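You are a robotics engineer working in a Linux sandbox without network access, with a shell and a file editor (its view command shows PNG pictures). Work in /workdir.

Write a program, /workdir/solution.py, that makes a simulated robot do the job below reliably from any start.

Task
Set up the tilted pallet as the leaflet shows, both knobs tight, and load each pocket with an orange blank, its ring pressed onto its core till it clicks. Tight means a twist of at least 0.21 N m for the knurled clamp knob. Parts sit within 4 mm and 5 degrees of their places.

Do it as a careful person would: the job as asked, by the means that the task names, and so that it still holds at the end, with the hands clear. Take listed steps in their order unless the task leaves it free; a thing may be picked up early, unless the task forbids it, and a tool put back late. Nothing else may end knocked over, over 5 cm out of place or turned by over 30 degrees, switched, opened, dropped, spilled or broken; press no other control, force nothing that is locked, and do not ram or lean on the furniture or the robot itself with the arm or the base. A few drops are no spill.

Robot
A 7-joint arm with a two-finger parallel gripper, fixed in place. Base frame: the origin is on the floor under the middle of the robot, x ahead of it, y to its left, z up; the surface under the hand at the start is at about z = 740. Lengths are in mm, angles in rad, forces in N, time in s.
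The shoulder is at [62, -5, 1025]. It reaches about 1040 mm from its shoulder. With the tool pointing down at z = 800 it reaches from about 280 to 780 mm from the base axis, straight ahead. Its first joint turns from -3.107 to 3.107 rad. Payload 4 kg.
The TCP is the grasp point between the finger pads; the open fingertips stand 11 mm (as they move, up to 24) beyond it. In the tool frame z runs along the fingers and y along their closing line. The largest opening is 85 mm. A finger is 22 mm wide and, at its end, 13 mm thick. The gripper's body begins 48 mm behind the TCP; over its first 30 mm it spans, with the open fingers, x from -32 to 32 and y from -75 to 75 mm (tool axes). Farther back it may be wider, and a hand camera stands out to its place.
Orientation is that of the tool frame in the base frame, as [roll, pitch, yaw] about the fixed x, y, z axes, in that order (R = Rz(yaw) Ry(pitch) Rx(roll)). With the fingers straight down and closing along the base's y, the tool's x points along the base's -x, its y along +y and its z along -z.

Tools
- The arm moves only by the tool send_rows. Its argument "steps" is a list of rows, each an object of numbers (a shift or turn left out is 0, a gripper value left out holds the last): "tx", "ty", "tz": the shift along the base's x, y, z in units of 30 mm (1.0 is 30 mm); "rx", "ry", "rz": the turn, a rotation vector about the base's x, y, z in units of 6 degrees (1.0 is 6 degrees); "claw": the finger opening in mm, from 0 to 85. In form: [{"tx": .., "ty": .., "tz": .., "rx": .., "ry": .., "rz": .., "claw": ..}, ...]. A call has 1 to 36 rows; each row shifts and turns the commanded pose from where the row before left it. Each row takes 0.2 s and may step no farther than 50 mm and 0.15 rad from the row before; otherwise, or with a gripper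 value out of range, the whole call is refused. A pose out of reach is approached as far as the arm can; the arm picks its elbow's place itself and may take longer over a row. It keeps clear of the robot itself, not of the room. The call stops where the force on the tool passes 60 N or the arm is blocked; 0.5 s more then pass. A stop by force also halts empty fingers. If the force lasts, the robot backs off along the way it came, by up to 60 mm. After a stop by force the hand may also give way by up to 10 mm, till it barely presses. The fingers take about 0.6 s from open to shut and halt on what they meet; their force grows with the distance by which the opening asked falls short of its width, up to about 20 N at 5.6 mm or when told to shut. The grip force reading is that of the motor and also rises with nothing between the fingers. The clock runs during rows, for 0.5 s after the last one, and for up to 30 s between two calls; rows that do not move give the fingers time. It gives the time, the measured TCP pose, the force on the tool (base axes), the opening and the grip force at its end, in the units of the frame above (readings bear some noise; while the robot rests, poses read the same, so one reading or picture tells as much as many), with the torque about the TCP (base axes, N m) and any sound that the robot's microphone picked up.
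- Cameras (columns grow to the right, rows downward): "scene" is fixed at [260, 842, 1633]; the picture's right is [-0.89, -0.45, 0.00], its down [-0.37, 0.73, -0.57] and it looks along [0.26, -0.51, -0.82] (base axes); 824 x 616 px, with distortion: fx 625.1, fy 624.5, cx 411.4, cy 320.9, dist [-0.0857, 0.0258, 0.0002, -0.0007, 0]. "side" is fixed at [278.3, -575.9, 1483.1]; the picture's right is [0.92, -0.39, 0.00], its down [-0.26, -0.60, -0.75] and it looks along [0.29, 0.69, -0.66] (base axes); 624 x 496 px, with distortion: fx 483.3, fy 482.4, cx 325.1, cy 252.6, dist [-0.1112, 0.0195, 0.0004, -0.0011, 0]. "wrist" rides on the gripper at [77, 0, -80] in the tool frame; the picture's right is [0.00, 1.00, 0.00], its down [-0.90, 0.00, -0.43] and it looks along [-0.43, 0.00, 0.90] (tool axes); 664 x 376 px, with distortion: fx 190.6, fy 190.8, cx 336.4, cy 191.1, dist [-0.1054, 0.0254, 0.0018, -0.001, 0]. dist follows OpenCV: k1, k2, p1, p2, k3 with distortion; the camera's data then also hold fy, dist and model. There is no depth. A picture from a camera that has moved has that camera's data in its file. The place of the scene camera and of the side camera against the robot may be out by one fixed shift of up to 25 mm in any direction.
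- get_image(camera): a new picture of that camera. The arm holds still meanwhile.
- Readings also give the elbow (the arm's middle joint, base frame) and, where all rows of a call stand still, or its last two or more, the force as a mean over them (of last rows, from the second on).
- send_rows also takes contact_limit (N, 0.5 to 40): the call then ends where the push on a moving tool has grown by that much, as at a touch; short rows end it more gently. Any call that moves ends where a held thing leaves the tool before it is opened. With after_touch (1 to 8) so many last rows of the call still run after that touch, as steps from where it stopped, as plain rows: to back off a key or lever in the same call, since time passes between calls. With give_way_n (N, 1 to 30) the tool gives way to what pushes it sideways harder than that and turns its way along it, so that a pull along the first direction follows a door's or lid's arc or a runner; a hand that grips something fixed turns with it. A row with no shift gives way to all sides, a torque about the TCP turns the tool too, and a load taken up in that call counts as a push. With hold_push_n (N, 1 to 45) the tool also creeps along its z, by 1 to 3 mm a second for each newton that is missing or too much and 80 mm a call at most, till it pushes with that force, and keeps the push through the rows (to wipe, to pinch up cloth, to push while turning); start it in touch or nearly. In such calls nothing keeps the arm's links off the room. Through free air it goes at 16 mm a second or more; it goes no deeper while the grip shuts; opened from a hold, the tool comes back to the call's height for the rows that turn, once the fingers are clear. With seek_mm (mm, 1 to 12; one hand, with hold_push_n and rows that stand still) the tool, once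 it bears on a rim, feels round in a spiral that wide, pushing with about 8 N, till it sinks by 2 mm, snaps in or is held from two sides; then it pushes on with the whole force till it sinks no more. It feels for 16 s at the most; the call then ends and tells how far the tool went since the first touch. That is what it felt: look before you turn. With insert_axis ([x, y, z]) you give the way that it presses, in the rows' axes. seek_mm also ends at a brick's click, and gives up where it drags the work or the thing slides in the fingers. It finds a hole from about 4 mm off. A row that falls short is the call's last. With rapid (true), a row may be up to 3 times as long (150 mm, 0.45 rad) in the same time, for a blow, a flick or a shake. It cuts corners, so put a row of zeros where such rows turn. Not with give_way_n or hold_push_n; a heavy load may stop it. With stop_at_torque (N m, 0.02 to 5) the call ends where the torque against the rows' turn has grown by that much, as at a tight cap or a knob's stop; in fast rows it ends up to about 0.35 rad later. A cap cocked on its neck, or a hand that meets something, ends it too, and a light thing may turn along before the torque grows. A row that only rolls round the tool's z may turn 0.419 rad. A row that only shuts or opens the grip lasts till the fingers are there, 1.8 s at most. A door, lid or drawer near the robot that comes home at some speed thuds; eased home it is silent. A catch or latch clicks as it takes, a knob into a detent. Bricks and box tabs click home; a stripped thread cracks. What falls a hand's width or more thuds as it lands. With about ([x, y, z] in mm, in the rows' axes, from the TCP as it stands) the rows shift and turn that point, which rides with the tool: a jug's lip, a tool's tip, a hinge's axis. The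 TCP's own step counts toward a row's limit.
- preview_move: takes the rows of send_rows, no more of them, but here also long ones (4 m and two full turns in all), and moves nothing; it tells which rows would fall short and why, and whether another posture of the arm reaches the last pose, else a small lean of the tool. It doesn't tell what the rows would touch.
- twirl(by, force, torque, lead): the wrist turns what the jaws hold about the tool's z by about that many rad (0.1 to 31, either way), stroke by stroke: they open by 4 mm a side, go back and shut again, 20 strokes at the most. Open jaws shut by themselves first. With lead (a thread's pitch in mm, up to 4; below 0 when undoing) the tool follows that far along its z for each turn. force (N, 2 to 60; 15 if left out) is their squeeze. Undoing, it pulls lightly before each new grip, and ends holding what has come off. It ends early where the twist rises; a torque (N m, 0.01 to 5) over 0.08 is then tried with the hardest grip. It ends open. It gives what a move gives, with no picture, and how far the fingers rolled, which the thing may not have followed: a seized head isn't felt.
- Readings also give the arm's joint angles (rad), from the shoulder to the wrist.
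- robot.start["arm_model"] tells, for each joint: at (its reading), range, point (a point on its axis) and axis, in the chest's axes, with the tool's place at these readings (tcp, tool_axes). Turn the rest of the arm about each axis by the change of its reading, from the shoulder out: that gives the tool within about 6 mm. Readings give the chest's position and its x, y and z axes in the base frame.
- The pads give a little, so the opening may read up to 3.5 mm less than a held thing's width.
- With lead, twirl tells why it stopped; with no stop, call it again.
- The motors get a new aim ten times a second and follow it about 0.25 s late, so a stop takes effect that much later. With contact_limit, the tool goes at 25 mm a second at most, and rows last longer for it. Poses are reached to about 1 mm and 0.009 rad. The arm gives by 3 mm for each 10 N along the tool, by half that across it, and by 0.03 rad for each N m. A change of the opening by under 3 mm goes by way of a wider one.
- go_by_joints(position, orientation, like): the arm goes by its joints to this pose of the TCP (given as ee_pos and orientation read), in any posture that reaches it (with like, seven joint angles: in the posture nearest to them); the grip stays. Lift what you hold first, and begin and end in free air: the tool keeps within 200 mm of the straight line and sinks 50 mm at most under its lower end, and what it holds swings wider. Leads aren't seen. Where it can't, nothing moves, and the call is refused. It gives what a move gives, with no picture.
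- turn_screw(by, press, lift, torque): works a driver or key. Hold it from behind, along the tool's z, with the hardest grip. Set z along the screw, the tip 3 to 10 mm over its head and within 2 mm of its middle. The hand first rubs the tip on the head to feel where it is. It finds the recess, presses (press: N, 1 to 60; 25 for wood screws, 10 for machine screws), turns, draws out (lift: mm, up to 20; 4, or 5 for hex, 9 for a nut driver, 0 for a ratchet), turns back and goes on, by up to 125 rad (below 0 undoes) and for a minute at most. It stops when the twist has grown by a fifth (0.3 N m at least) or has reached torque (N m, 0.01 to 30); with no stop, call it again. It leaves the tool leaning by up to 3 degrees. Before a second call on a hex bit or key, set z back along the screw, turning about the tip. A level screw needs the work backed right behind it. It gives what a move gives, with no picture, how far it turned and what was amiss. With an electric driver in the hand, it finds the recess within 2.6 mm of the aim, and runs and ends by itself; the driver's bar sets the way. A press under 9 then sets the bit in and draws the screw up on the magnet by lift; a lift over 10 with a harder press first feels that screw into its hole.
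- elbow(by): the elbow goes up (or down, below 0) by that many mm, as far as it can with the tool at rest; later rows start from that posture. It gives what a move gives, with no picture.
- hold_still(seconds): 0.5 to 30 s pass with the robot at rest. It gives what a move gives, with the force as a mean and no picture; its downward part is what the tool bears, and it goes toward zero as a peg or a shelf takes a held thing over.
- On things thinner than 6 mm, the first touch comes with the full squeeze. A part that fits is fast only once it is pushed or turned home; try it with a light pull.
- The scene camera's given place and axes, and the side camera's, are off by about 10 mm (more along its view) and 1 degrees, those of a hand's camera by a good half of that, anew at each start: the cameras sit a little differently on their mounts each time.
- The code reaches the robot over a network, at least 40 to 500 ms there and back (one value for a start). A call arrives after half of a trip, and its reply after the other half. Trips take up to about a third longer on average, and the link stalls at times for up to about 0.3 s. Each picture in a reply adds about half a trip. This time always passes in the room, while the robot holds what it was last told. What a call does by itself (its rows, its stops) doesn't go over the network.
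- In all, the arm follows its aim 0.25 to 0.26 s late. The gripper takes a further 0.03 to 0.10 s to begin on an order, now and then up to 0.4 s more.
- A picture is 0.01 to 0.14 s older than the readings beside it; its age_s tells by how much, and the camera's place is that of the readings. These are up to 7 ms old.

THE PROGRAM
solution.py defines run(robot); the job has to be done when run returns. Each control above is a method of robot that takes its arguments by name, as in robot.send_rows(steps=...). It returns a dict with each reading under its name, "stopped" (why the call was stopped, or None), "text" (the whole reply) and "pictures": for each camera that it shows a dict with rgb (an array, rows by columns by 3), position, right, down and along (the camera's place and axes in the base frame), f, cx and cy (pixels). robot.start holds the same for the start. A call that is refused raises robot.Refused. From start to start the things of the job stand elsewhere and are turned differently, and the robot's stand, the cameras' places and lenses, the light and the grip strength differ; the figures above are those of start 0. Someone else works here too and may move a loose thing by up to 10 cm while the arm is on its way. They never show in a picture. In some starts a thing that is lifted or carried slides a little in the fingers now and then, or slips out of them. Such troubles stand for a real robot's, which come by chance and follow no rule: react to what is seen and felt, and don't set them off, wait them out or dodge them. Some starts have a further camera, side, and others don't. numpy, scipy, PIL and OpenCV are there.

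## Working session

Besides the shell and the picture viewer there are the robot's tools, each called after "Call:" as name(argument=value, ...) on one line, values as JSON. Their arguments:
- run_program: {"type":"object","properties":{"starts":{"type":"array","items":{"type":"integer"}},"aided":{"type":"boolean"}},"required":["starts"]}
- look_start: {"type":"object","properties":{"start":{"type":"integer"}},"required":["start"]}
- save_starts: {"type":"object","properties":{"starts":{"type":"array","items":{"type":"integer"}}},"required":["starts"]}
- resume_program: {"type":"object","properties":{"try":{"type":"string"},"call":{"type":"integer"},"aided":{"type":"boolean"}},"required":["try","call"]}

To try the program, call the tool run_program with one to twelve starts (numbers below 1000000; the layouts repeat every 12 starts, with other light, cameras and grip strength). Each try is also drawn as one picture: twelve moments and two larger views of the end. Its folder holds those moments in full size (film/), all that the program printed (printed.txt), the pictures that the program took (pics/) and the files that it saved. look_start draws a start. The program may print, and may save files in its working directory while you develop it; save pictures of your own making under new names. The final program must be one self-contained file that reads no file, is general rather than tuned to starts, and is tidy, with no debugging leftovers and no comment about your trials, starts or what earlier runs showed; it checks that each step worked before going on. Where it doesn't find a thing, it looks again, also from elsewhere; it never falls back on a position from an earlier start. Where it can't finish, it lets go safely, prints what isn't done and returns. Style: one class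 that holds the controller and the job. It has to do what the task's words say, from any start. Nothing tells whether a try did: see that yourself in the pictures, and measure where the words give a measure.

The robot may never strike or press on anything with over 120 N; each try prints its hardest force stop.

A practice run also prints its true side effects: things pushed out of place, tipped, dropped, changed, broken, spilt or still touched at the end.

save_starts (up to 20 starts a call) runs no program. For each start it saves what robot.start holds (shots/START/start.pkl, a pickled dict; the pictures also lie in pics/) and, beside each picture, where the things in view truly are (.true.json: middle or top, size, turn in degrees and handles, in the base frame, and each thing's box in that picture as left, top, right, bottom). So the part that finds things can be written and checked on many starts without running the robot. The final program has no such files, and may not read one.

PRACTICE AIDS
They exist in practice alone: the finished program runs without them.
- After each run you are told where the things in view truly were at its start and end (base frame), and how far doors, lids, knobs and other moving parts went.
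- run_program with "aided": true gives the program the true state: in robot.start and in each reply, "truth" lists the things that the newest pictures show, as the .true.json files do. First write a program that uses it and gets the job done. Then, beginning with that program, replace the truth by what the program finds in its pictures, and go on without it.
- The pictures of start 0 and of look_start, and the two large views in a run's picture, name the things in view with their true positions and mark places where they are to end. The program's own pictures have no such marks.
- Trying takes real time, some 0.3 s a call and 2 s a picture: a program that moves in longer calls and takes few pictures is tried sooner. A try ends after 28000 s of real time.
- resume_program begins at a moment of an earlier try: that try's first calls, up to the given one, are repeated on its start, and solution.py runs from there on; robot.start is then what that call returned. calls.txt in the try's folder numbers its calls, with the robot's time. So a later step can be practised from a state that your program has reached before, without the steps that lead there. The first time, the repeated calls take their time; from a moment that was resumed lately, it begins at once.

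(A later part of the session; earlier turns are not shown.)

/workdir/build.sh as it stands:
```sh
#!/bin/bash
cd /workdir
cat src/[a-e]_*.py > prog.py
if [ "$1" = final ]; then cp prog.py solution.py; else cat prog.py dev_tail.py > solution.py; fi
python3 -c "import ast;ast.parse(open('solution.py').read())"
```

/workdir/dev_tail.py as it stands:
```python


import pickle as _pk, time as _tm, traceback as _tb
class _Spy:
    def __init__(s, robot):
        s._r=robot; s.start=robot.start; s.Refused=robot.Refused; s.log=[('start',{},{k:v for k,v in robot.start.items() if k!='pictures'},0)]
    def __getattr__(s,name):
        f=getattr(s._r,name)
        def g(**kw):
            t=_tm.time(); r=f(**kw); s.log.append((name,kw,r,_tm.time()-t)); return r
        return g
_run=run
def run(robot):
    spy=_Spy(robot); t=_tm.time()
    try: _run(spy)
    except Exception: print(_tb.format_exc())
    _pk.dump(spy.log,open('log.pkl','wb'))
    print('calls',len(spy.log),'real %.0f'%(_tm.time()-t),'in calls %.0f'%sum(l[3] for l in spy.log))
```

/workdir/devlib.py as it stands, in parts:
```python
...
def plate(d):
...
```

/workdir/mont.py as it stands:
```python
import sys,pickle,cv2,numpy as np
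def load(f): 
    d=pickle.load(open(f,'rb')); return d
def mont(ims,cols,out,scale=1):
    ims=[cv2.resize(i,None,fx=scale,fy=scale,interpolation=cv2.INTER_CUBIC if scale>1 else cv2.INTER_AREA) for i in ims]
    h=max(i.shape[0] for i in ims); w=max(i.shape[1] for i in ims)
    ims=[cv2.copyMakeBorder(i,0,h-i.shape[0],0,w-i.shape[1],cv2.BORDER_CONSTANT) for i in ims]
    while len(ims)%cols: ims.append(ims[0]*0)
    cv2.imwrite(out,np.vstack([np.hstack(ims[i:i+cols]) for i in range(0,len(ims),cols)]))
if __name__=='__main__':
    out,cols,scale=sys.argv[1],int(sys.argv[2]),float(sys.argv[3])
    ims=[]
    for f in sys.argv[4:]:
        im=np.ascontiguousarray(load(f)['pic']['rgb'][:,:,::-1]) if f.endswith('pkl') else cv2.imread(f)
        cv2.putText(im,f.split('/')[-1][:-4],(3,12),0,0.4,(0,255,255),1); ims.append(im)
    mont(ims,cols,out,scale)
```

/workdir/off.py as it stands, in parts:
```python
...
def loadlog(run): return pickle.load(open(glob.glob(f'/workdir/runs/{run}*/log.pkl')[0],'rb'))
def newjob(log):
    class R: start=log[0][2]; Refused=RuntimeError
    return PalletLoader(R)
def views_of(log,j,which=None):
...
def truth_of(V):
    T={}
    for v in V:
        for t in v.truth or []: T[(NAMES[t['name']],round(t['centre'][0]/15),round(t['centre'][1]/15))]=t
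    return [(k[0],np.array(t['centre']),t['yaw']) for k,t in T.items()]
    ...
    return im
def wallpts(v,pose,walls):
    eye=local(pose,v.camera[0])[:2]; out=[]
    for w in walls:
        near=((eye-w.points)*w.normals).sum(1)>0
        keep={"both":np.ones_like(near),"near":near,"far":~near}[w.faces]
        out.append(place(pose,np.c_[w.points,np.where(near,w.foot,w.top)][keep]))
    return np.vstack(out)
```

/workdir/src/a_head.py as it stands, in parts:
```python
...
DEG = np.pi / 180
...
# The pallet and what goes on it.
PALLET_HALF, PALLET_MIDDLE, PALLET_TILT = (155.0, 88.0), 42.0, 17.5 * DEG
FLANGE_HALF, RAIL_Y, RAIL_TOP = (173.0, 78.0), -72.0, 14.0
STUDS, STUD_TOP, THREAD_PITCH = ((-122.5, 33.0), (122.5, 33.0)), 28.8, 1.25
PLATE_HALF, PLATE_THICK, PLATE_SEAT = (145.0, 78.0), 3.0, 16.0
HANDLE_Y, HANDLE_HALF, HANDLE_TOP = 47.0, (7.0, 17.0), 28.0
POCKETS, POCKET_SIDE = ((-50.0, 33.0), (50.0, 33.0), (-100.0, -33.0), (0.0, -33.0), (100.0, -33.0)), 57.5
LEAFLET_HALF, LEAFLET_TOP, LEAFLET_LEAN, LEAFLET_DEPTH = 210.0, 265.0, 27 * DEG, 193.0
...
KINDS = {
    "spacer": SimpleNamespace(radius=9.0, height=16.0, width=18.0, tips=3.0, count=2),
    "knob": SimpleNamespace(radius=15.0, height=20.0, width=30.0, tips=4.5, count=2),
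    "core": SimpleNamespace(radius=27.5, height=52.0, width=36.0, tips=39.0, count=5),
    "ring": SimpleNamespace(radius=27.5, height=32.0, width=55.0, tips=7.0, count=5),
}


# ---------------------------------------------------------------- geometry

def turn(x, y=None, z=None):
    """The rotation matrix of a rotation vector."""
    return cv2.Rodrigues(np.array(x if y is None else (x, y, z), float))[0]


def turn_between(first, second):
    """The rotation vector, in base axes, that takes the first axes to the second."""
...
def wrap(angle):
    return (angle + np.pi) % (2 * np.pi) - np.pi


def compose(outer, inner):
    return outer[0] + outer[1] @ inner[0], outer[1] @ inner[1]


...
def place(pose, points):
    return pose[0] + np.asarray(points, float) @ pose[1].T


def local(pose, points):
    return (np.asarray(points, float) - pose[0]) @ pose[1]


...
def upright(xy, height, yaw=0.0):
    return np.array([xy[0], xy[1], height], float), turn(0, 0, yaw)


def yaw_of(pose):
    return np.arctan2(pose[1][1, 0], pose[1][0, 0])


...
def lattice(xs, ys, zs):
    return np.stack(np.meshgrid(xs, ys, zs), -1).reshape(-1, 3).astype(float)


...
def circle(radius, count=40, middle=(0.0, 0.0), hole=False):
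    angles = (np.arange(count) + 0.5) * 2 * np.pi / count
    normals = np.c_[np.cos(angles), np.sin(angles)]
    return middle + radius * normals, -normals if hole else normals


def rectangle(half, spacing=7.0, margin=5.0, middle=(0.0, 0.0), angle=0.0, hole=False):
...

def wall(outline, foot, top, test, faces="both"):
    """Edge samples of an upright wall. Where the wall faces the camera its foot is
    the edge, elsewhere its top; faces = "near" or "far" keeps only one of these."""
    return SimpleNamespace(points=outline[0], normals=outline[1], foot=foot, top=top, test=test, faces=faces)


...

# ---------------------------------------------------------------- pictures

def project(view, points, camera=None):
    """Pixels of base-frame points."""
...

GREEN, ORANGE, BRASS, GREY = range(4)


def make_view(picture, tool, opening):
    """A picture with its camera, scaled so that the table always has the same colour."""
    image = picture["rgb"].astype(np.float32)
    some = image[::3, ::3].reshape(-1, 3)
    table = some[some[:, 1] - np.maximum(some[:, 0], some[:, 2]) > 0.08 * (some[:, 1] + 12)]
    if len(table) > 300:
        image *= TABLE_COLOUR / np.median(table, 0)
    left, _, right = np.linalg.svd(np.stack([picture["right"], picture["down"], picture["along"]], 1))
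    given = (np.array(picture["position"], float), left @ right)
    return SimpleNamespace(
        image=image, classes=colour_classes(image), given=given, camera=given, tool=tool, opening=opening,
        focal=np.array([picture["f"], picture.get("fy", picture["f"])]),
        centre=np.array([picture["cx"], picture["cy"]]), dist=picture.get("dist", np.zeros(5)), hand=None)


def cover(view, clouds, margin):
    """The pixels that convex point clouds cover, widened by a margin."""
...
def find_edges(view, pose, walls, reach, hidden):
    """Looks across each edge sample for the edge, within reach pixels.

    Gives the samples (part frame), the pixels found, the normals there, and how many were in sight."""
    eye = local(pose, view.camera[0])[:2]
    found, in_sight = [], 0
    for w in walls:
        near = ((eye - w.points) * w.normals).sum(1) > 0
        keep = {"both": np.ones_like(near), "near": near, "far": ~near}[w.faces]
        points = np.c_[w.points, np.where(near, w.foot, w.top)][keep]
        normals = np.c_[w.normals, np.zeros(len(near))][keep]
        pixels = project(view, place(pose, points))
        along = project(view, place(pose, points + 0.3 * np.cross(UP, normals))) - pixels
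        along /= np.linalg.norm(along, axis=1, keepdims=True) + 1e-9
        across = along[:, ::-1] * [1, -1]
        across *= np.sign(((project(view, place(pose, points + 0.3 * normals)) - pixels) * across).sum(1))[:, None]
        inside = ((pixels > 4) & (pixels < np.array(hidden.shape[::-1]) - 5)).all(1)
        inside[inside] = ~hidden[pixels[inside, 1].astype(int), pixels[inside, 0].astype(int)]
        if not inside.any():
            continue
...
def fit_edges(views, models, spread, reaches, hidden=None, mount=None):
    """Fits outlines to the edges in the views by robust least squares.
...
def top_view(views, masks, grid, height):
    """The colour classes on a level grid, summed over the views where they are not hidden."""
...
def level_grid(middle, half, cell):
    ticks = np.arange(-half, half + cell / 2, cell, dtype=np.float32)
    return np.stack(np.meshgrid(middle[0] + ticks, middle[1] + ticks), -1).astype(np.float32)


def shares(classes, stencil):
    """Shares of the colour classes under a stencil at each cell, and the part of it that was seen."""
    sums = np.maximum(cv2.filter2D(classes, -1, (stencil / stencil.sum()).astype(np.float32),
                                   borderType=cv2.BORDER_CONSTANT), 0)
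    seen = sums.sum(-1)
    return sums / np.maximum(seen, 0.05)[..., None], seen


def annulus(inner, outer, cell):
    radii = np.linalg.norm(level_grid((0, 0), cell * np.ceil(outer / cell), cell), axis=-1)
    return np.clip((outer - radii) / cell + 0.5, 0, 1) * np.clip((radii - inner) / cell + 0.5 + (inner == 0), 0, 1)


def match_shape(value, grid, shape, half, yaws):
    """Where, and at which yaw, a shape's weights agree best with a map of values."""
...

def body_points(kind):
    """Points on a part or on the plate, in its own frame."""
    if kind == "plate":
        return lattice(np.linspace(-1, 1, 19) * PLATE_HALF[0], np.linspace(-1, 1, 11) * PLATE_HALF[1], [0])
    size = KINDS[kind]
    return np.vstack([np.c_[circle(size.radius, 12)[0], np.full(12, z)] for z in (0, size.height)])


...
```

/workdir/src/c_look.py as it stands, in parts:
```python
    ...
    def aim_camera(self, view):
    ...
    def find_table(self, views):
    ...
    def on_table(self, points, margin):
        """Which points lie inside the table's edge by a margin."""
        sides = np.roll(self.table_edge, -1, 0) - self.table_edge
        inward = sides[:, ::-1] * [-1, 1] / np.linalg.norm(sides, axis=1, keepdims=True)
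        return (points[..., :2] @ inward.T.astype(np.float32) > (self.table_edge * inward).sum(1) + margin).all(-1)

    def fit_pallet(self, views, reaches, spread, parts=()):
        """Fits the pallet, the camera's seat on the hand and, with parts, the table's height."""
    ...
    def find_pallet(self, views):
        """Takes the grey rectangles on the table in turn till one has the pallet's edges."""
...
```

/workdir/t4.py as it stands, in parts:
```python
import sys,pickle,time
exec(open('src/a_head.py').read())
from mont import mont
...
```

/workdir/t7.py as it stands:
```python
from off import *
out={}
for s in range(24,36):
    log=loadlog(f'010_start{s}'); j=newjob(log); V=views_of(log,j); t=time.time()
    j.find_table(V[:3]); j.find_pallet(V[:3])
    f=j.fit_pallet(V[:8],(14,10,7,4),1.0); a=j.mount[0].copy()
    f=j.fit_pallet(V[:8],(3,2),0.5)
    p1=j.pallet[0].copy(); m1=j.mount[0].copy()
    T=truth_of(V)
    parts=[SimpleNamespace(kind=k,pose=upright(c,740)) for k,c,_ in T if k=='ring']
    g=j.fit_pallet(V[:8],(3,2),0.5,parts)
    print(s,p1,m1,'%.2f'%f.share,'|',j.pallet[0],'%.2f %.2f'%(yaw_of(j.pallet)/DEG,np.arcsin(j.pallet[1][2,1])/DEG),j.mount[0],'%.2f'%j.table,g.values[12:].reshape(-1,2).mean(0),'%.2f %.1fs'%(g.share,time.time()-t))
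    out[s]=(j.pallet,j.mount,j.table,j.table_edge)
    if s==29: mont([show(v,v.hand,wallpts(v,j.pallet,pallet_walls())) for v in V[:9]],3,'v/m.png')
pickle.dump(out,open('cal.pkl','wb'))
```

```bash
cd /workdir && python3 - <<'EOF'
s=open('src/a_head.py').read()
a=s.index('def wall('); b=s.index('# ---------------------------------------------------------------- pictures')
s=s[:a]+'''def wall(outline, profile, test, facing=False):
    """Edge samples of a wall. Its profile lists corners as (offset outward, height); the one that
    stands out most from the camera is the edge. facing keeps only what faces the camera."""
    return SimpleNamespace(points=outline[0], normals=outline[1], profile=np.array(profile), test=test, facing=facing)


def silhouette(w, eye):
    """The points of a wall that make its edge for an eye in the wall's frame, with their normals."""
    away = ((w.points - eye[:2]) * w.normals).sum(1)
    corner = w.profile[((away[:, None] + w.profile[:, 0]) / np.maximum(eye[2] - w.profile[:, 1], 1)).argmax(1)]
    keep = (away < 0) | (not w.facing)
    return np.c_[w.points + corner[:, :1] * w.normals, corner[:, 1]][keep], np.c_[w.normals, 0 * away][keep]


def pallet_walls():
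    points, normals = rectangle(PALLET_HALF)
    ends, high, low = abs(normals[:, 0]) > 0.5, normals[:, 1] > 0.5, normals[:, 1] < -0.5
    rail = np.linspace((-140, RAIL_Y), (140, RAIL_Y), 36), np.tile((0.0, 1.0), (36, 1))
    return [wall((points[ends], normals[ends]), ((0.45, -5.9), (0.25, -1.45)), "slab"),
            wall((points[high], normals[high]), ((0.1, -5.0), (-0.3, -1.2)), "slab"),
            wall((points[low], normals[low]), ((0.3, -5.0),), "slab", facing=True),
            wall(rail, ((0, -0.1), (-0.6, RAIL_TOP)), "dark")]


def plate_walls(test):
    outlines = [rectangle(PLATE_HALF)] + [
        rectangle((POCKET_SIDE / 2,) * 2, 5.0, 12.0, middle, np.pi / 4, hole=True) for middle in POCKETS]
    return [wall(outline, ((0, 0.5), (0, PLATE_THICK - 0.7)), test) for outline in outlines]


def part_walls(kind, test="table"):
    return [wall(circle(KINDS[kind].radius), PROFILES[kind], test)]


def body_points(kind):
    """Points on a part or on the plate, in its own frame."""
    if kind == "plate":
        return lattice(np.linspace(-1, 1, 19) * PLATE_HALF[0], np.linspace(-1, 1, 11) * PLATE_HALF[1], [0])
    size = KINDS[kind]
    return np.vstack([np.c_[circle(size.radius, 12)[0], np.full(12, z)] for z in (0, size.height)])


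'''+s[b:s.index('def body_points')].rstrip()+'\n'
s=s.replace('''    eye = local(pose, view.camera[0])[:2]
    found, in_sight = [], 0
    for w in walls:
        near = ((eye - w.points) * w.normals).sum(1) > 0
        keep = {"both": np.ones_like(near), "near": near, "far": ~near}[w.faces]
        points = np.c_[w.points, np.where(near, w.foot, w.top)][keep]
        normals = np.c_[w.normals, np.zeros(len(near))][keep]
''','''    eye = local(pose, view.camera[0])
    found, in_sight = [], 0
    for w in walls:
        points, normals = silhouette(w, eye)
''')
s=s.replace('42.0, 17.5 * DEG','42.2, 0.3').replace('(173.0, 78.0), -72.0, 14.0','(173.0, 78.0), -72.35, 13.7')
s=s.replace('''count=5),
}
''','''count=5),
}
PROFILES = {
    "spacer": ((-0.7, -0.2), (-0.35, 14.9)),
    "knob": ((-1.0, 3.6), (-0.5, 18.9)),
    "core": ((0.0, 1.3), (0.0, 30.0), (-1.3, 35.4), (-9.4, 50.0)),
    "ring": ((-0.45, -0.3), (-0.25, 30.0)),
}

# Where the pallet is looked at from: the TCP's x, y and height, the tool's yaw and lean.
PALLET_VIEWS = ((20, -10, 115, 85 * DEG, -10 * DEG), (-20, -10, 115, 80 * DEG, 25 * DEG), (0, -30, 95, 0, 25 * DEG),
                (20, -10, 115, -80 * DEG, 25 * DEG), (-20, -10, 115, -85 * DEG, -10 * DEG))
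''')
open('src/a_head.py','w').write(s)
s=open('off.py').read()
s=s[:s.index('def wallpts')]+'''def wallpts(v,pose,walls):
    return np.vstack([place(pose,silhouette(w,local(pose,v.camera[0]))[0]) for w in walls])
'''
open('off.py','w').write(s)
s=open('t7.py').read()
s=s.replace("print(s,p1,m1,'%.2f'%f.share,'|',j.pallet[0],","R=turn(0,0,np.round(yaw_of(j.pallet)/DEG/45)*45*DEG); e=lambda p:(p@R-[0,0,782.2]+25)%50-25\n    print(s,e(p1),f.error[:3],'%.2f'%f.share,'|',e(j.pallet[0]),")
s=s.replace("if k=='ring'","if k in('ring','core')")
open('t7.py','w').write(s)
EOF
./build.sh && python3 t7.py
```

```text
24 [-0.06 -0.29  0.37] [0.12 0.21 0.62] 0.92 | [-0.08 -0.31  0.11] -89.99 17.22 [-2.18 -2.17 -6.13] 739.91 [-0.12  0.11] 0.82 2.4s
25 [-0.3   0.35  0.5 ] [0.22 0.25 0.64] 0.96 | [-0.43  0.36  0.04] -44.99 17.28 [ -0.9    2.94 -10.91] 740.28 [0.45 0.84] 0.90 2.1s
26 [ 0.18 -0.09  0.51] [0.14 0.21 0.6 ] 0.95 | [ 0.17 -0.14  0.23] -89.99 17.28 [ 0.35 -1.82 -4.37] 740.47 [0.09 0.2 ] 0.89 2.5s
27 [-0.17 -0.28  0.16] [0.17 0.24 0.58] 0.86 | [-0.28 -0.35  0.23] -45.00 17.23 [ 0.13 -0.37 -0.19] 740.16 [-0.26 -0.29] 0.82 2.5s
28 [ 0.04 -0.92 -0.2 ] [0.21 0.23 0.62] 0.92 | [-0.07 -0.93  0.36] -44.97 17.19 [ 9.32 -2.56 15.7 ] 739.85 [-0.48 -0.91] 0.83 2.5s
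29 [-0.03 -0.22  0.71] [0.21 0.26 0.62] 0.98 | [-0.16 -0.26  0.46] -44.96 17.19 [  4.17   1.3  -10.84] 740.56 [0.25 0.02] 0.93 2.1s
30 [-0.42  0.33  0.51] [0.2  0.25 0.68] 0.86 | [-0.27  0.31  0.17] -89.98 17.36 [-1.34 -0.28  2.05] 740.04 [0.63 0.54] 0.80 2.3s
31 [-0.72  0.46  0.62] [0.14 0.22 0.56] 0.94 | [-0.91  0.45  0.06] -44.98 17.37 [ 1.38 -0.62  3.51] 740.31 [-0.11  0.68] 0.88 2.4s
32 [-0.08  0.23  0.49] [0.25 0.25 0.72] 0.88 | [-0.12  0.24  0.33] -90.04 17.20 [-9.44 -3.14  4.56] 740.49 [1.13 0.64] 0.73 2.2s
33 [-0.55  0.19  0.12] [0.18 0.25 0.61] 0.89 | [-0.67  0.16 -0.04] -44.97 17.25 [-0.62  2.65 -8.27] 739.85 [-0.18  0.55] 0.79 2.7s
34 [-0.85 -0.39 -0.29] [0.16 0.23 0.56] 0.89 | [-0.95 -0.44 -0.27] -44.99 17.23 [ 2.97 -2.2   3.1 ] 739.45 [-0.77  0.26] 0.80 2.4s
35 [ 0.41 -0.03  0.56] [0.16 0.23 0.54] 0.94 | [ 0.35 -0.06  0.51] -44.92 17.27 [ 0.21 -1.6   6.35] 740.58 [0.47 0.17] 0.79 2.3s
```

```bash
cd /workdir && cat > t10.py <<'EOF'
from off import *
import copy
cal=pickle.load(open('cal.pkl','rb'))
for s in range(24,36):
    log=loadlog(f'010_start{s}'); j=newjob(log); j.pallet,j.mount,j.table,_=cal[s]; V=views_of(log,j)[:8]
    T=[t for t in truth_of(V) if t[0] in('ring','core')]
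    R=turn(0,0,np.round(yaw_of(j.pallet)/DEG/45)*45*DEG); e=lambda p:(p@R-[0,0,782.2]+25)%50-25
    def poses(x): return [(j.pallet[0]+x[6:9],turn(0,0,x[9])@j.pallet[1]@turn(x[10],0,0))]+[upright(t[1][:2]+x[18+2*k:20+2*k],j.table+x[11]) for k,t in enumerate(T)]
    W=[pallet_walls()]+[part_walls(t[0]) for t in T]
    sp=np.r_[[3]*3,[.005]*3,[3]*3,.01,.01,3,[.01,.01,3,3,.01,.005],[2]*2*len(T)]
    x0=np.zeros(len(sp))
    E=[[find_edges(v,p,w,2.5,v.hand) for p,w in zip(poses(x0),W)] for v in V]
    def res(x,split=False):
        out=[]; P=poses(x)
        for v,ee in zip(V,E):
            u=copy.copy(v); u.focal=v.focal*(1+x[12]+np.array([0,x[13]])); u.centre=v.centre+x[14:16]; u.dist=v.dist+np.array([x[16],x[17],0,0,0])
            cam=compose(v.given,(j.mount[0]+x[:3],j.mount[1]@turn(x[3:6])))
            out.append(np.concatenate([((project(u,place(p,a[0]),cam)-a[1])*a[2]).sum(1) for p,a in zip(P,ee)]))
        return out if split else np.concatenate(out)
    r0=res(x0); J=np.stack([(res(d)-r0)*1e3 for d in np.diag(sp*1e-3)],1)
    o=[]
    for use in (0,1):
        Jm=J.copy()
        if not use: Jm[:,12:18]=0
        x=x0
        for it in range(8):
            w=1/(1+((r0+Jm@x)/.35)**2); x=-np.linalg.solve(Jm.T@(Jm*w[:,None])+np.eye(len(sp))*.3,Jm.T@(w*r0))
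        o.append((e(poses(x*sp)[0][0]),'%.3f'%np.median(abs(r0+Jm@x))))
    print(s,*o[0],*o[1],(x*sp)[12:18]*[100,100,1,1,100,100],'f %.1f'%V[0].focal[0],V[0].centre)
EOF
python3 t10.py
```

```text
24 [-0.09 -0.31  0.13] 0.176 [-0.02 -0.27  0.12] 0.159 [ 0.05  0.02 -0.61 -0.46 -0.07  0.01] f 190.6 [336.4 191.1]
25 [-0.43  0.36 -0.08] 0.169 [-0.29  0.37  0.63] 0.138 [ 0.43 -0.11 -0.76 -0.4  -0.11  0.05] f 190.6 [336.4 191.1]
26 [ 0.17 -0.15  0.23] 0.164 [ 0.25 -0.1   0.46] 0.154 [-0.   -0.05 -0.65 -0.27 -0.03  0.01] f 190.6 [336.4 191.1]
27 [-0.27 -0.36  0.26] 0.195 [-0.12 -0.37  0.35] 0.153 [-0.03  0.01 -0.93 -0.42  0.04 -0.02] f 190.6 [336.4 191.1]
28 [-0.08 -0.94  0.38] 0.202 [ 0.02 -0.94  0.16] 0.157 [-0.06  0.02 -0.77 -0.36 -0.03 -0.02] f 190.6 [336.4 191.1]
29 [-0.16 -0.26  0.47] 0.153 [-0.07 -0.23  0.71] 0.138 [ 0.07  0.   -0.65 -0.54 -0.02  0.02] f 190.6 [336.4 191.1]
30 [-0.28  0.32  0.2 ] 0.205 [-0.14  0.36  0.29] 0.166 [ 0.32 -0.09 -0.55 -0.57 -0.07  0.04] f 190.6 [336.4 191.1]
31 [-0.93  0.44  0.07] 0.175 [-0.83  0.47  0.12] 0.140 [ 0.2  -0.04 -0.36 -0.53 -0.04  0.03] f 190.6 [336.4 191.1]
32 [-0.11  0.25  0.36] 0.202 [-0.02  0.24  0.85] 0.165 [ 0.17 -0.03 -0.99 -0.43  0.05 -0.03] f 190.6 [336.4 191.1]
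33 [-0.68  0.16 -0.09] 0.164 [-0.58  0.13 -0.11] 0.144 [ 0.13 -0.01 -0.64 -0.64 -0.09  0.05] f 190.6 [336.4 191.1]
34 [-0.95 -0.44 -0.32] 0.183 [-0.81 -0.47 -0.26] 0.147 [-0.18 -0.02 -0.79 -0.37  0.02 -0.02] f 190.6 [336.4 191.1]
35 [ 0.34 -0.06  0.53] 0.147 [ 0.41 -0.01  0.73] 0.142 [ 0.18 -0.03 -0.51 -0.25 -0.09  0.04] f 190.6 [336.4 191.1]
```

```bash
cd /workdir && python3 - <<'EOF'
s=open('src/a_head.py').read()
s=s.replace('centre=np.array([picture["cx"], picture["cy"]]),','centre=np.array([picture["cx"], picture["cy"]]) - 0.5,')
s=s.replace('''
# Where the pallet is looked at from''','''
# What marks a standing part seen from above: (height, inner and outer radius, colour, least and most share).
GREEN, ORANGE, BRASS, GREY = range(4)
MARKS = {
    "ring": ((32, 15, 24, ORANGE, 0.85, 1), (32, 31, 36, ORANGE, 0, 0.55), (16, 0, 26, GREY, 0, 0.3)),
    "core": ((52, 14, 17.5, GREY, 0.6, 1), (32, 20, 25, GREEN, 0, 0.1), (16, 0, 28, ORANGE, 0.05, 1),
             (32, 33, 38, GREY, 0, 0.4)),
    "knob": ((16, 0, 12, GREY, 0.8, 1), (16, 21, 27, GREEN, 0.55, 1)),
    "spacer": ((10, 0, 7.5, BRASS, 0.4, 1), (10, 14, 19, GREEN, 0.6, 1)),
}

# Where the pallet is looked at from''')
s=s.replace('''GREEN, ORANGE, BRASS, GREY = range(4)


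def make_view''','''def make_view''')
s+='''

def marked_spots(view, hidden, grid, table, kinds):
    """The places on the table where a view shows the marks of a standing part: (kind, xy)."""
    cell, maps = float(grid[0, 1, 0] - grid[0, 0, 0]), {}
    for kind in kinds:
        score, fits = 0.0, True
        for height, inner, outer, colour, least, most in MARKS[kind]:
            if height not in maps:
                maps[height] = top_view([view], [hidden], grid, table + height)
            share, seen = shares(maps[height], annulus(inner, outer, cell), colour)
            fits = fits & (share >= least) & (share <= most + 0.01) & (seen > 0.45)
            score = score + (share if least else 1 - share)
        score = cv2.GaussianBlur(score * fits, (0, 0), 0.8)
        for xy in grid[fits & (score == cv2.dilate(score, np.ones((9, 9))))]:
            yield kind, xy.astype(float)
'''
a=s.index('def shares('); b=s.index('def annulus')
s=s[:a]+'''def shares(classes, stencil, colour):
    """The share of a colour under a stencil at each cell, and the part of the stencil that was seen."""
    stencil = (stencil / stencil.sum()).astype(np.float32)
    amount, seen = (cv2.filter2D(layer, -1, stencil, borderType=cv2.BORDER_CONSTANT)
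                    for layer in (classes[..., colour].copy(), classes @ np.ones(4, np.float32)))
    return np.maximum(amount, 0) / np.maximum(seen, 0.05), seen


'''+s[b:]
open('src/a_head.py','w').write(s)
EOF
cat >> src/c_look.py <<'EOF'

    def hidden(self, view, plate=True):
        """The pixels of a view that show the hand, the pallet, the leaflet or the plate."""
        level = upright(self.pallet[0], self.table, yaw_of(self.pallet))
        corners = lambda half, heights: lattice(*(np.linspace(-h, h, 9) for h in half), heights)
        clouds = [np.vstack([place(self.pallet, corners(PALLET_HALF, (0, -6))), place(level, corners(FLANGE_HALF, (0, 5)))]),
                  place(self.pallet, lattice(np.linspace(-150, 150, 9), (-84, RAIL_Y), (0, RAIL_TOP)))]
        clouds += [place(self.pallet, lattice((x - 5, x + 5), (y - 5, y + 5), (0, STUD_TOP))) for x, y in STUDS]
        clouds += [place(part.pose, body_points(part.kind)) for part in self.seated.values()]
        if self.leaflet is not None:
            across = np.linspace(-LEAFLET_HALF, LEAFLET_HALF, 9)
            top = lattice(across, [LEAFLET_TOP * np.tan(LEAFLET_LEAN)], [LEAFLET_TOP])
            foot = lattice(across, (0, LEAFLET_DEPTH), [0])
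            clouds.append(place(self.leaflet, np.vstack([top, foot, (top + foot[:9]) / 2])))
        if plate and self.plate is not None:
            clouds += [place(self.plate, corners(PLATE_HALF, (0, PLATE_THICK))),
                       place(self.plate, corners(HANDLE_HALF, (0, HANDLE_TOP)) + (0, HANDLE_Y, 0))]
        return view.hand | cover(view, clouds, 2)

    def find_leaflet(self, views):
        self.leaflet = None
        grid = level_grid(place(self.pallet, (0, 250, 0)), 480, 5.0)
        classes = top_view(views, [self.hidden(view) for view in views], grid, self.table)
        paper = (classes.sum(-1) - 2 * classes[..., GREEN]) * self.on_table(grid, 10)
        score, middle, yaw = match_shape(paper, grid, leaflet_shape, 250, yaw_of(self.pallet) + np.arange(-40, 41, 2) * DEG)
        if score > 0.6:
            self.leaflet = upright(middle, self.table, yaw)
        return score

    def fit_plate(self, views, guess, reaches):
        """The plate's pose on the table near a guess, or None."""
        pose_of = lambda v: upright(guess[0][:2] + v[:2], self.table, yaw_of(guess) + v[2])
        fit = fit_edges(views, [(pose_of, plate_walls("table"))], (10, 10, 0.1), reaches,
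                        [self.hidden(view, plate=False) for view in views])
        self.dbg = fit
        return fit.pose if fit.share > 0.5 and fit.count > 50 else None

    def find_plate(self, views, middle, half):
        grid = level_grid(middle, half, 5.0)
        classes = top_view(views, [self.hidden(view, plate=False) for view in views], grid, self.table + 2)
        grey = (2 * classes[..., GREY] - classes.sum(-1)) * self.on_table(grid, 0)
        _, middle, yaw = match_shape(grey, grid, plate_shape, 190, np.arange(0, 360, 5) * DEG)
        return self.fit_plate(views, upright(middle, self.table, yaw), (6, 4, 3, 2))

    def parts_in(self, view, middle, half):
        """The parts that a view shows standing on the table round a point."""
        hidden, eye = self.hidden(view), view.camera[0]
        grid = level_grid(middle, half, 2.5)
        found = []
        for kind, xy in marked_spots(view, hidden, grid, self.table, KINDS):
            distance = np.linalg.norm(eye - (*xy, self.table))
            if not self.on_table(xy, 10) or distance > 2.0 * (eye[2] - self.table):
                continue
            reach = max(1000 / distance, 2.0)
            fit = fit_edges([view], [(lambda v: upright(xy + v, self.table), part_walls(kind))], (4, 4),
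                            (reach, 0.6 * reach, 1.5), [hidden])
            if fit.share > 0.45 and fit.count >= 14:
                found.append(SimpleNamespace(kind=kind, pose=fit.pose, merit=fit.count / distance, dbg=(fit.share, fit.count, xy)))
        return found
EOF
./build.sh; cat > t11.py <<'EOF'
from off import *
cal={}
for s in range(24,36):
    log=loadlog(f'010_start{s}'); j=newjob(log); V=views_of(log,j); t=time.time()
    j.find_table(V[:3]); j.find_pallet(V[:3]); j.fit_pallet(V[:8],(14,10,7,4),1.0); j.fit_pallet(V[:8],(3,2),0.5)
    for v in V: j.aim_camera(v)
    T=truth_of(V); t=time.time()
    sc=j.find_leaflet(V[:8]); t1=time.time()
    L=[x for x in T if x[0]=='leaflet']
    print(s,'leaf %.2f'%sc,local(j.leaflet,L[0][1])[:2] if L else None,'%.0f'%(yaw_of(j.leaflet)/DEG-(L[0][2] if L else 0)),'%.1fs'%(t1-t),end=' | ')
    j.plate=j.find_plate(V[:3],j.pallet[0],650); P=[x for x in T if x[0]=='plate'][0]
    print('plate',j.dbg.pose[0][:2]-P[1][:2],'%.1f'%(wrap(yaw_of(j.dbg.pose)-P[2]*DEG)/DEG),'%.2f'%j.dbg.share,j.dbg.count,'%.1fs'%(time.time()-t1))
    cal[s]=(j.pallet,j.mount,j.table,j.table_edge,j.leaflet,j.plate)
pickle.dump(cal,open('cal.pkl','wb'))
EOF
python3 t11.py
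cat > t12.py <<'EOF'
from off import *
cal=pickle.load(open('cal.pkl','rb')); err={k:[] for k in KINDS}
for s in range(24,36):
    log=loadlog(f'010_start{s}'); j=newjob(log); j.pallet,j.mount,j.table,j.table_edge,j.leaflet,j.plate=cal[s]; V=views_of(log,j)
    T=[t for t in truth_of(V) if t[0] in KINDS]; hits=np.zeros((len(T),len(V)),int); t=time.time()
    for vi,v in enumerate(V):
        for p in j.parts_in(v,v.camera[0],1.7*(v.camera[0][2]-740)):
            d=[np.linalg.norm(c[:2]-p.pose[0][:2])+100*(k!=p.kind) for k,c,_ in T]
            if min(d)<5: hits[np.argmin(d),vi]+=1; err[p.kind].append(min(d))
            else: print('  FALSE',s,vi,p.kind,p.pose[0],'%.0f'%min(d),p.dbg,project(v,p.pose[0]))
    print(s,len(T),'%.1fs'%((time.time()-t)/len(V)),'survey misses',[(T[i][0],T[i][1][:2],hits[i].sum()) for i in range(len(T)) if not hits[i,:3].any()],'dups',(hits>1).sum())
for k,e in err.items(): print(k,len(e),np.percentile(e,[50,90,99]))
EOF
python3 t12.py
```

```text
24 leaf 0.95 [ 9.71 93.84] 1 0.4s | plate [0.2  1.17] -0.4 0.92 618 0.9s
25 leaf 0.97 [-2.53 93.21] 0 0.4s | plate [-1.2   1.71] 0.1 0.93 336 0.8s
26 leaf 0.96 [ 6.94 94.54] 1 0.4s | plate [-0.57  1.68] -0.0 0.93 595 0.8s
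27 leaf 0.95 [-3.32 94.36] -0 0.4s | plate [-1.66  0.13] -0.2 0.93 383 0.8s
28 leaf 0.96 [13.03 95.97] 0 0.4s | plate [-2.02  0.36] 0.3 0.93 383 0.8s
29 leaf 0.94 [ 4.99 95.16] 1 0.3s | plate [-1.47  1.16] 0.0 0.95 381 0.8s
30 leaf 0.92 [ 8.64 93.03] 0 0.4s | plate [0.98 2.18] -0.1 0.81 513 0.8s
31 leaf 0.91 [15.84 92.44] -1 0.4s | plate [-0.89  2.26] 0.2 0.92 452 0.8s
32 leaf 0.96 [-7.42 91.74] 0 0.4s | plate [0.73 1.41] 0.2 0.85 549 0.8s
33 leaf 0.93 [-1.29 93.11] 0 0.4s | plate [-0.66  1.88] 0.1 0.91 430 0.8s
34 leaf 0.92 [-13.07  94.76] 1 0.4s | plate [-1.97  1.75] 0.2 0.89 449 0.8s
35 leaf 0.97 [ 3.15 93.39] 0 0.4s | plate [-1.67  1.5 ] -0.4 0.91 374 0.8s
  FALSE 24 0 core [768.14 -54.39 740.  ] 6 (0.5, 20, array([765.27, -53.26])) [462.86 161.18]
  FALSE 24 1 knob [815.79 184.52 740.  ] 139 (0.525, 21, array([818.73, 187.11])) [141.69 175.66]
  FALSE 24 3 core [794.11 153.73 740.  ] 5 (0.6538461538461539, 17, array([790.46, 156.88])) [461.9 179.1]
24 14 0.7s survey misses [('core', array([510.,  37.]), np.int64(1)), ('knob', array([463., 290.]), np.int64(3))] dups 0
  FALSE 25 2 knob [556.91 223.5  740.  ] 123 (0.6086956521739131, 14, array([557.82, 223.8 ])) [482.94 255.05]
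  FALSE 25 8 knob [826.7 238.2 740. ] 154 (0.5, 20, array([828.71, 240.47])) [ 96.04 207.2 ]
25 14 0.7s survey misses [('core', array([558., -50.]), np.int64(0))] dups 0
26 14 0.6s survey misses [('spacer', array([473., -31.]), np.int64(4)), ('knob', array([425., 360.]), np.int64(1))] dups 0
  FALSE 27 2 core [649.51 277.22 740.  ] 6 (0.6666666666666666, 14, array([650.33, 276.55])) [504.62 218.99]
27 14 0.7s survey misses [('ring', array([533.,  30.]), np.int64(1))] dups 0
  FALSE 28 1 knob [599.24 266.6  740.  ] 143 (0.5, 20, array([599.79, 271.17])) [132.22 275.41]
  FALSE 28 2 core [597.17 447.68 740.  ] 5 (0.475, 19, array([593.37, 448.  ])) [462.67 162.94]
  FALSE 28 6 core [597.05 443.17 740.  ] 6 (0.5357142857142857, 15, array([593.15, 442.75])) [241.71  94.96]
  FALSE 28 9 core [597.49 449.54 740.  ] 6 (0.5, 20, array([593.25, 450.09])) [483.45 187.17]
28 14 0.7s survey misses [] dups 0
  FALSE 29 2 knob [735.8  125.71 740.  ] 135 (0.5, 20, array([735.96, 130.23])) [170.28 193.68]
  FALSE 29 8 knob [731.88 133.44 740.  ] 141 (0.475, 19, array([732.33, 137.46])) [146.41 225.08]
29 14 0.7s survey misses [] dups 0
  FALSE 30 0 core [657.3   -7.88 740.  ] 6 (0.4722222222222222, 17, array([655.58,  -7.2 ])) [428.17 195.62]
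  FALSE 30 2 knob [673.87 151.24 740.  ] 140 (0.5, 20, array([675.74, 155.73])) [169.37 224.66]
  FALSE 30 8 spacer [741.67 339.46 740.  ] 7 (1.0, 40, array([741.57, 339.56])) [ 48.62 268.5 ]
  FALSE 30 8 knob [668.58 159.53 740.  ] 148 (0.5, 20, array([669.07, 162.06])) [144.01 262.49]
30 14 0.6s survey misses [('core', array([562., -48.]), np.int64(1)), ('knob', array([448., 295.]), np.int64(3)), ('knob', array([426., 350.]), np.int64(2)), ('ring', array([459., -19.]), np.int64(3))] dups 0
  FALSE 31 1 knob [768.51 137.34 740.  ] 138 (0.5, 20, array([771.66, 139.63])) [163.48 188.14]
31 14 0.7s survey misses [('spacer', array([450., 337.]), np.int64(0))] dups 0
  FALSE 32 1 knob [ 345.27 -595.33  740.  ] 135 (0.525, 21, array([ 343.  , -599.28])) [514.21 220.05]
32 14 0.6s survey misses [('core', array([ 460., -526.]), np.int64(0)), ('core', array([ 364., -566.]), np.int64(0)), ('ring', array([ 380., -379.]), np.int64(1))] dups 0
  FALSE 33 1 knob [706.72 163.36 740.  ] 135 (0.475, 19, array([707.15, 167.63])) [165.39 213.81]
  FALSE 33 1 knob [683.58 326.67 740.  ] 148 (0.5, 20, array([684.65, 330.13])) [116.29 248.87]
  FALSE 33 1 knob [875.05 395.11 740.  ] 158 (0.5, 20, array([877.15, 397.63])) [ 58.9  192.17]
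  FALSE 33 2 spacer [365.54 294.09 740.  ] 5 (0.6785714285714286, 19, array([364.77, 297.19])) [402.47 266.94]
  FALSE 33 8 knob [678.7  337.64 740.  ] 159 (0.5, 20, array([679.17, 341.83])) [ 77.42 290.29]
33 14 0.7s survey misses [('spacer', array([364., 299.]), np.int64(4)), ('core', array([543.,  33.]), np.int64(0))] dups 0
  FALSE 34 1 knob [676.4  378.05 740.  ] 152 (0.5, 20, array([677.66, 382.01])) [ 89.3  262.76]
  FALSE 34 2 core [665.54 330.55 740.  ] 6 (0.6153846153846154, 16, array([667.06, 330.33])) [505.73 198.08]
34 14 0.7s survey misses [('core', array([351., 302.]), np.int64(1))] dups 0
35 14 0.6s survey misses [] dups 0
spacer 113 [0.88 1.55 2.42]
knob 115 [0.74 1.35 1.88]
core 98 [0.84 2.75 4.22]
ring 213 [0.86 1.78 2.81]
```

```bash
cd /workdir && python3 - <<'EOF'
s=open('src/a_head.py').read()
a=s.index('MARKS = {'); b=s.index('# Where the pallet is looked at from')
s=s[:a]+'''MARKS = {
    "ring": ((32, 15, 24, ORANGE, 0.85, 1), (32, 31, 36, ORANGE, 0, 0.55), (16, 0, 26, GREY, 0, 0.3)),
    "core": ((50, 13, 17, GREY, 0.6, 1), (32, 21, 26, GREEN, 0, 0.12), (8, 20, 26, GREEN, 0, 0.12),
             (8, 0, 27, ORANGE, 0.04, 1), (32, 31, 36, GREY, 0, 0.45)),
    "knob": ((16, 0, 12, GREY, 0.8, 1), (16, 21, 27, GREEN, 0.55, 1), (10, 0, 22, ORANGE, 0, 0.03)),
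    "spacer": ((10, 0, 7.5, BRASS, 0.4, 1), (10, 14, 19, GREEN, 0.6, 1)),
}

'''+s[b:]
s=s.replace('def marked_spots(view, hidden, grid, table, kinds):','def marked_spots(view, hidden, grid, table):').replace('''    for kind in kinds:
        score, fits = 0.0, True
        for height, inner, outer, colour, least, most in MARKS[kind]:''','''    for kind, marks in MARKS.items():
        score, fits = 0.0, True
        for height, inner, outer, colour, least, most in marks:''')
open('src/a_head.py','w').write(s)
s=open('src/c_look.py').read()
a=s.index('        for kind, xy in marked_spots')
s=s[:a]+'''        for kind, xy in marked_spots(view, hidden, grid, self.table):
            distance = np.linalg.norm(eye - (*xy, self.table))
            if not self.on_table(xy, 10) or distance > 2.0 * (eye[2] - self.table):
                continue
            reach = max((3 + KINDS[kind].radius / 4) * view.focal[0] / distance, 2.0)
            fit = fit_edges([view], [(lambda v: upright(xy + v, self.table), part_walls(kind))], (6, 6),
                            (reach, 0.7 * reach, 0.5 * reach + 0.5, 1.5), [hidden])
            if fit.share > 0.55 and fit.count >= 15:
                found.append(SimpleNamespace(kind=kind, pose=fit.pose, merit=fit.count / distance, dbg=(fit.share, fit.count, xy)))
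        return found
'''
open('src/c_look.py','w').write(s)
EOF
./build.sh; python3 t12.py
```

```text
24 14 0.8s survey misses [('knob', array([463., 290.]), np.int64(3))] dups 0
25 14 0.8s survey misses [('core', array([558., -50.]), np.int64(0))] dups 0
26 14 0.7s survey misses [('spacer', array([473., -31.]), np.int64(4)), ('knob', array([425., 360.]), np.int64(1))] dups 0
  FALSE 27 2 core [651.79 279.24 740.  ] 5 (0.7272727272727273, 16, array([652.83, 276.55])) [505.06 217.84]
27 14 0.8s survey misses [] dups 0
  FALSE 28 1 core [696.36 182.27 740.  ] 5 (0.775, 31, array([694.79, 178.67])) [143.9 223.3]
28 14 0.8s survey misses [] dups 0
29 14 0.8s survey misses [] dups 0
  FALSE 30 2 spacer [742.23 339.12 740.  ] 7 (1.0, 40, array([743.24, 345.73])) [ 94.25 231.06]
  FALSE 30 8 spacer [741.68 339.43 740.  ] 7 (1.0, 40, array([741.57, 339.56])) [ 48.63 268.49]
30 14 0.7s survey misses [('spacer', array([ 400., -121.]), np.int64(3)), ('core', array([562., -48.]), np.int64(2)), ('knob', array([448., 295.]), np.int64(3)), ('knob', array([426., 350.]), np.int64(2))] dups 0
31 14 0.8s survey misses [('spacer', array([450., 337.]), np.int64(1))] dups 0
32 14 0.7s survey misses [('ring', array([ 380., -379.]), np.int64(1))] dups 0
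  FALSE 33 2 spacer [365.36 293.8  740.  ] 5 (0.6551724137931034, 19, array([364.77, 297.19])) [402.45 267.08]
33 14 0.8s survey misses [('spacer', array([364., 299.]), np.int64(4))] dups 0
  FALSE 34 2 core [663.87 327.12 740.  ] 6 (0.6923076923076923, 18, array([667.06, 330.33])) [505.69 199.67]
34 14 0.8s survey misses [] dups 0
35 14 0.8s survey misses [] dups 0
spacer 112 [0.87 1.51 2.52]
knob 116 [0.76 1.28 1.83]
core 219 [0.93 2.04 4.1 ]
ring 226 [0.87 1.78 2.86]
```

```bash
cd /workdir && grep -v "^exact" runs/007_start0/printed.txt | grep -v "joints allow" | sed -n 8,70p | cut -c1-170
```

```text
    | stopped in row 17: the force on the tool changed by as much as was asked; the commanded po
seek loc [119.9  35.3  24.7] F [ 8.5 -6.6  9.7] [-0.05, 0.11, -0.02] w 17.9 20.3 t 93.5
    | mean force: [-3.97, -0.26, 6.47]
    | the tool went since the first touch: [2.8, 1.6, -2.5]
t [ 0.         33.60371264 33.3       ]
dict_keys(['stopped', 'text', 'taken', 'truth', 'pictures']) taken 2.356971502304077
pl loc [ 0.  33.7 49.4] F [-1.  -1.2 -2.8] [-0.08, -0.1, -0.02] w 14.1 20.1 t 124.1
    | stopped in row 13: the force on the tool changed by as much as was asked; the commanded po
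[ 0.          0.09628736 16.1       ]
lift loc [-142.9 -119.8  158.1] F [-1.  -1.3 -0.3] [0.01, 0.01, -0.05] w 30.0 19.5 t 142.9
    | mean force: [-0.35, -0.06, 0.53]
knob loc [-123.1   33.    57.5] F [-0.8  2.  -1.4] [0.12, -0.04, 0.07] w 29.5 19.6 t 151.6
    | stopped in row 6: the force on the tool changed by as much as was asked; the commanded pos
twirl loc [-123.1   33.3   56.4] F [0.2 0.2 0. ] [-0.03, -0.04, -0.02] w 44.7 0.1 t 183.9
    | mean force: [0.08, -0.11, -0.2]
    | fingers rolled: 6.283
    | strokes: 4
[0.607, 0.89, 0.093, 1.175, 0.129, 0.82, -0.641]
twirl loc [-123.2   33.3   54.3] F [-0.6 -0.7 -0.1] [-0.05, 0.01, 0.02] w 44.7 0.0 t 246.0
    | mean force: [-0.01, 0.04, -0.01]
    | fingers rolled: 15.184
    | strokes: 6
[0.895, 0.983, 0.74, 1.18, -0.572, 0.909, -2.819]
twirl loc [-123.2   33.8   52.3] F [ 0.5 -0.4 -1.3] [0.02, 0.0, 0.02] w 44.7 0.1 t 318.6
    | mean force: [-0.13, 0.04, 0.01]
    | fingers rolled: 15.708
    | strokes: 6
[0.902, 0.99, 0.749, 1.178, -0.578, 0.909, -2.826]
twirl loc [-123.7   33.    53.1] F [-0.4  0.3  0.1] [0.0, 0.0, -0.03] w 44.7 0.0 t 371.5
    | mean force: [0.05, 0.03, -0.06]
    | fingers rolled: 4.381
    | strokes: 5
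    | stopped: the twist at the wrist rose to the torque asked for
[0.389, 0.935, -0.372, 1.159, 0.611, 0.904, 1.353]
lift loc [ -90.9 -142.1  165.4] F [-0.1 -0.  -0.4] [-0.01, 0.01, -0.01] w 29.7 19.0 t 388.5
    | mean force: [0.12, -0.28, 0.25]
knob loc [124.5  33.2  58.1] F [-0.1 -0.4  0.8] [0.01, 0.03, 0.01] w 29.7 19.6 t 399.6
    | stopped in row 6: the force on the tool changed by as much as was asked; the commanded pos
seek loc [121.   34.4  56.8] F [-0.3 -0.6  0.2] [0.0, -0.03, 0.0] w 29.7 19.3 t 409.9
    | mean force: [-2.42, 0.58, 5.21]
    | the tool went since the first touch: [1.4, 3.4, -0.9]
    | stopped in row 5: it sank and bears again, or is held from two sides; the commanded pose i
twirl loc [121.   33.8  55.7] F [-0.1  0.4 -0.5] [0.02, 0.05, 0.01] w 44.8 0.1 t 432.6
    | mean force: [-0.21, -0.52, -0.15]
    | fingers rolled: 6.283
    | strokes: 3
[0.609, 0.838, 0.817, 1.562, -0.846, 0.777, -2.634]
twirl loc [121.1  33.5  52.9] F [-0.2 -0.   0.6] [-0.01, -0.03, 0.0] w 44.8 0.1 t 504.3
    | mean force: [-0.2, -0.14, -0.14]
    | fingers rolled: 15.882
    | strokes: 6
[0.623, 0.852, 0.845, 1.571, -0.892, 0.78, -2.78]
twirl loc [119.7  33.1  50.4] F [ 0.  -0.5  0.3] [0.01, 0.0, 0.02] w 44.8 0.0 t 576.1
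    | mean force: [0.13, -0.4, 0.0]
    | fingers rolled: 15.708
    | strokes: 6
[0.642, 0.867, 0.866, 1.566, -0.894, 0.784, -2.796]
twirl loc [121.   33.3  50.5] F [ 0.1 -0.5  0.3] [0.03, 0.0, 0.0] w 44.8 0.0 t 597.2
    | mean force: [0.0, -0.14, -0.04]
    | fingers rolled: 0.017
    | strokes: 2
    | stopped: the twist at the wrist rose to the torque asked for
[0.229, 0.728, 0.134, 1.552, -0.094, 0.565, -0.408]
```

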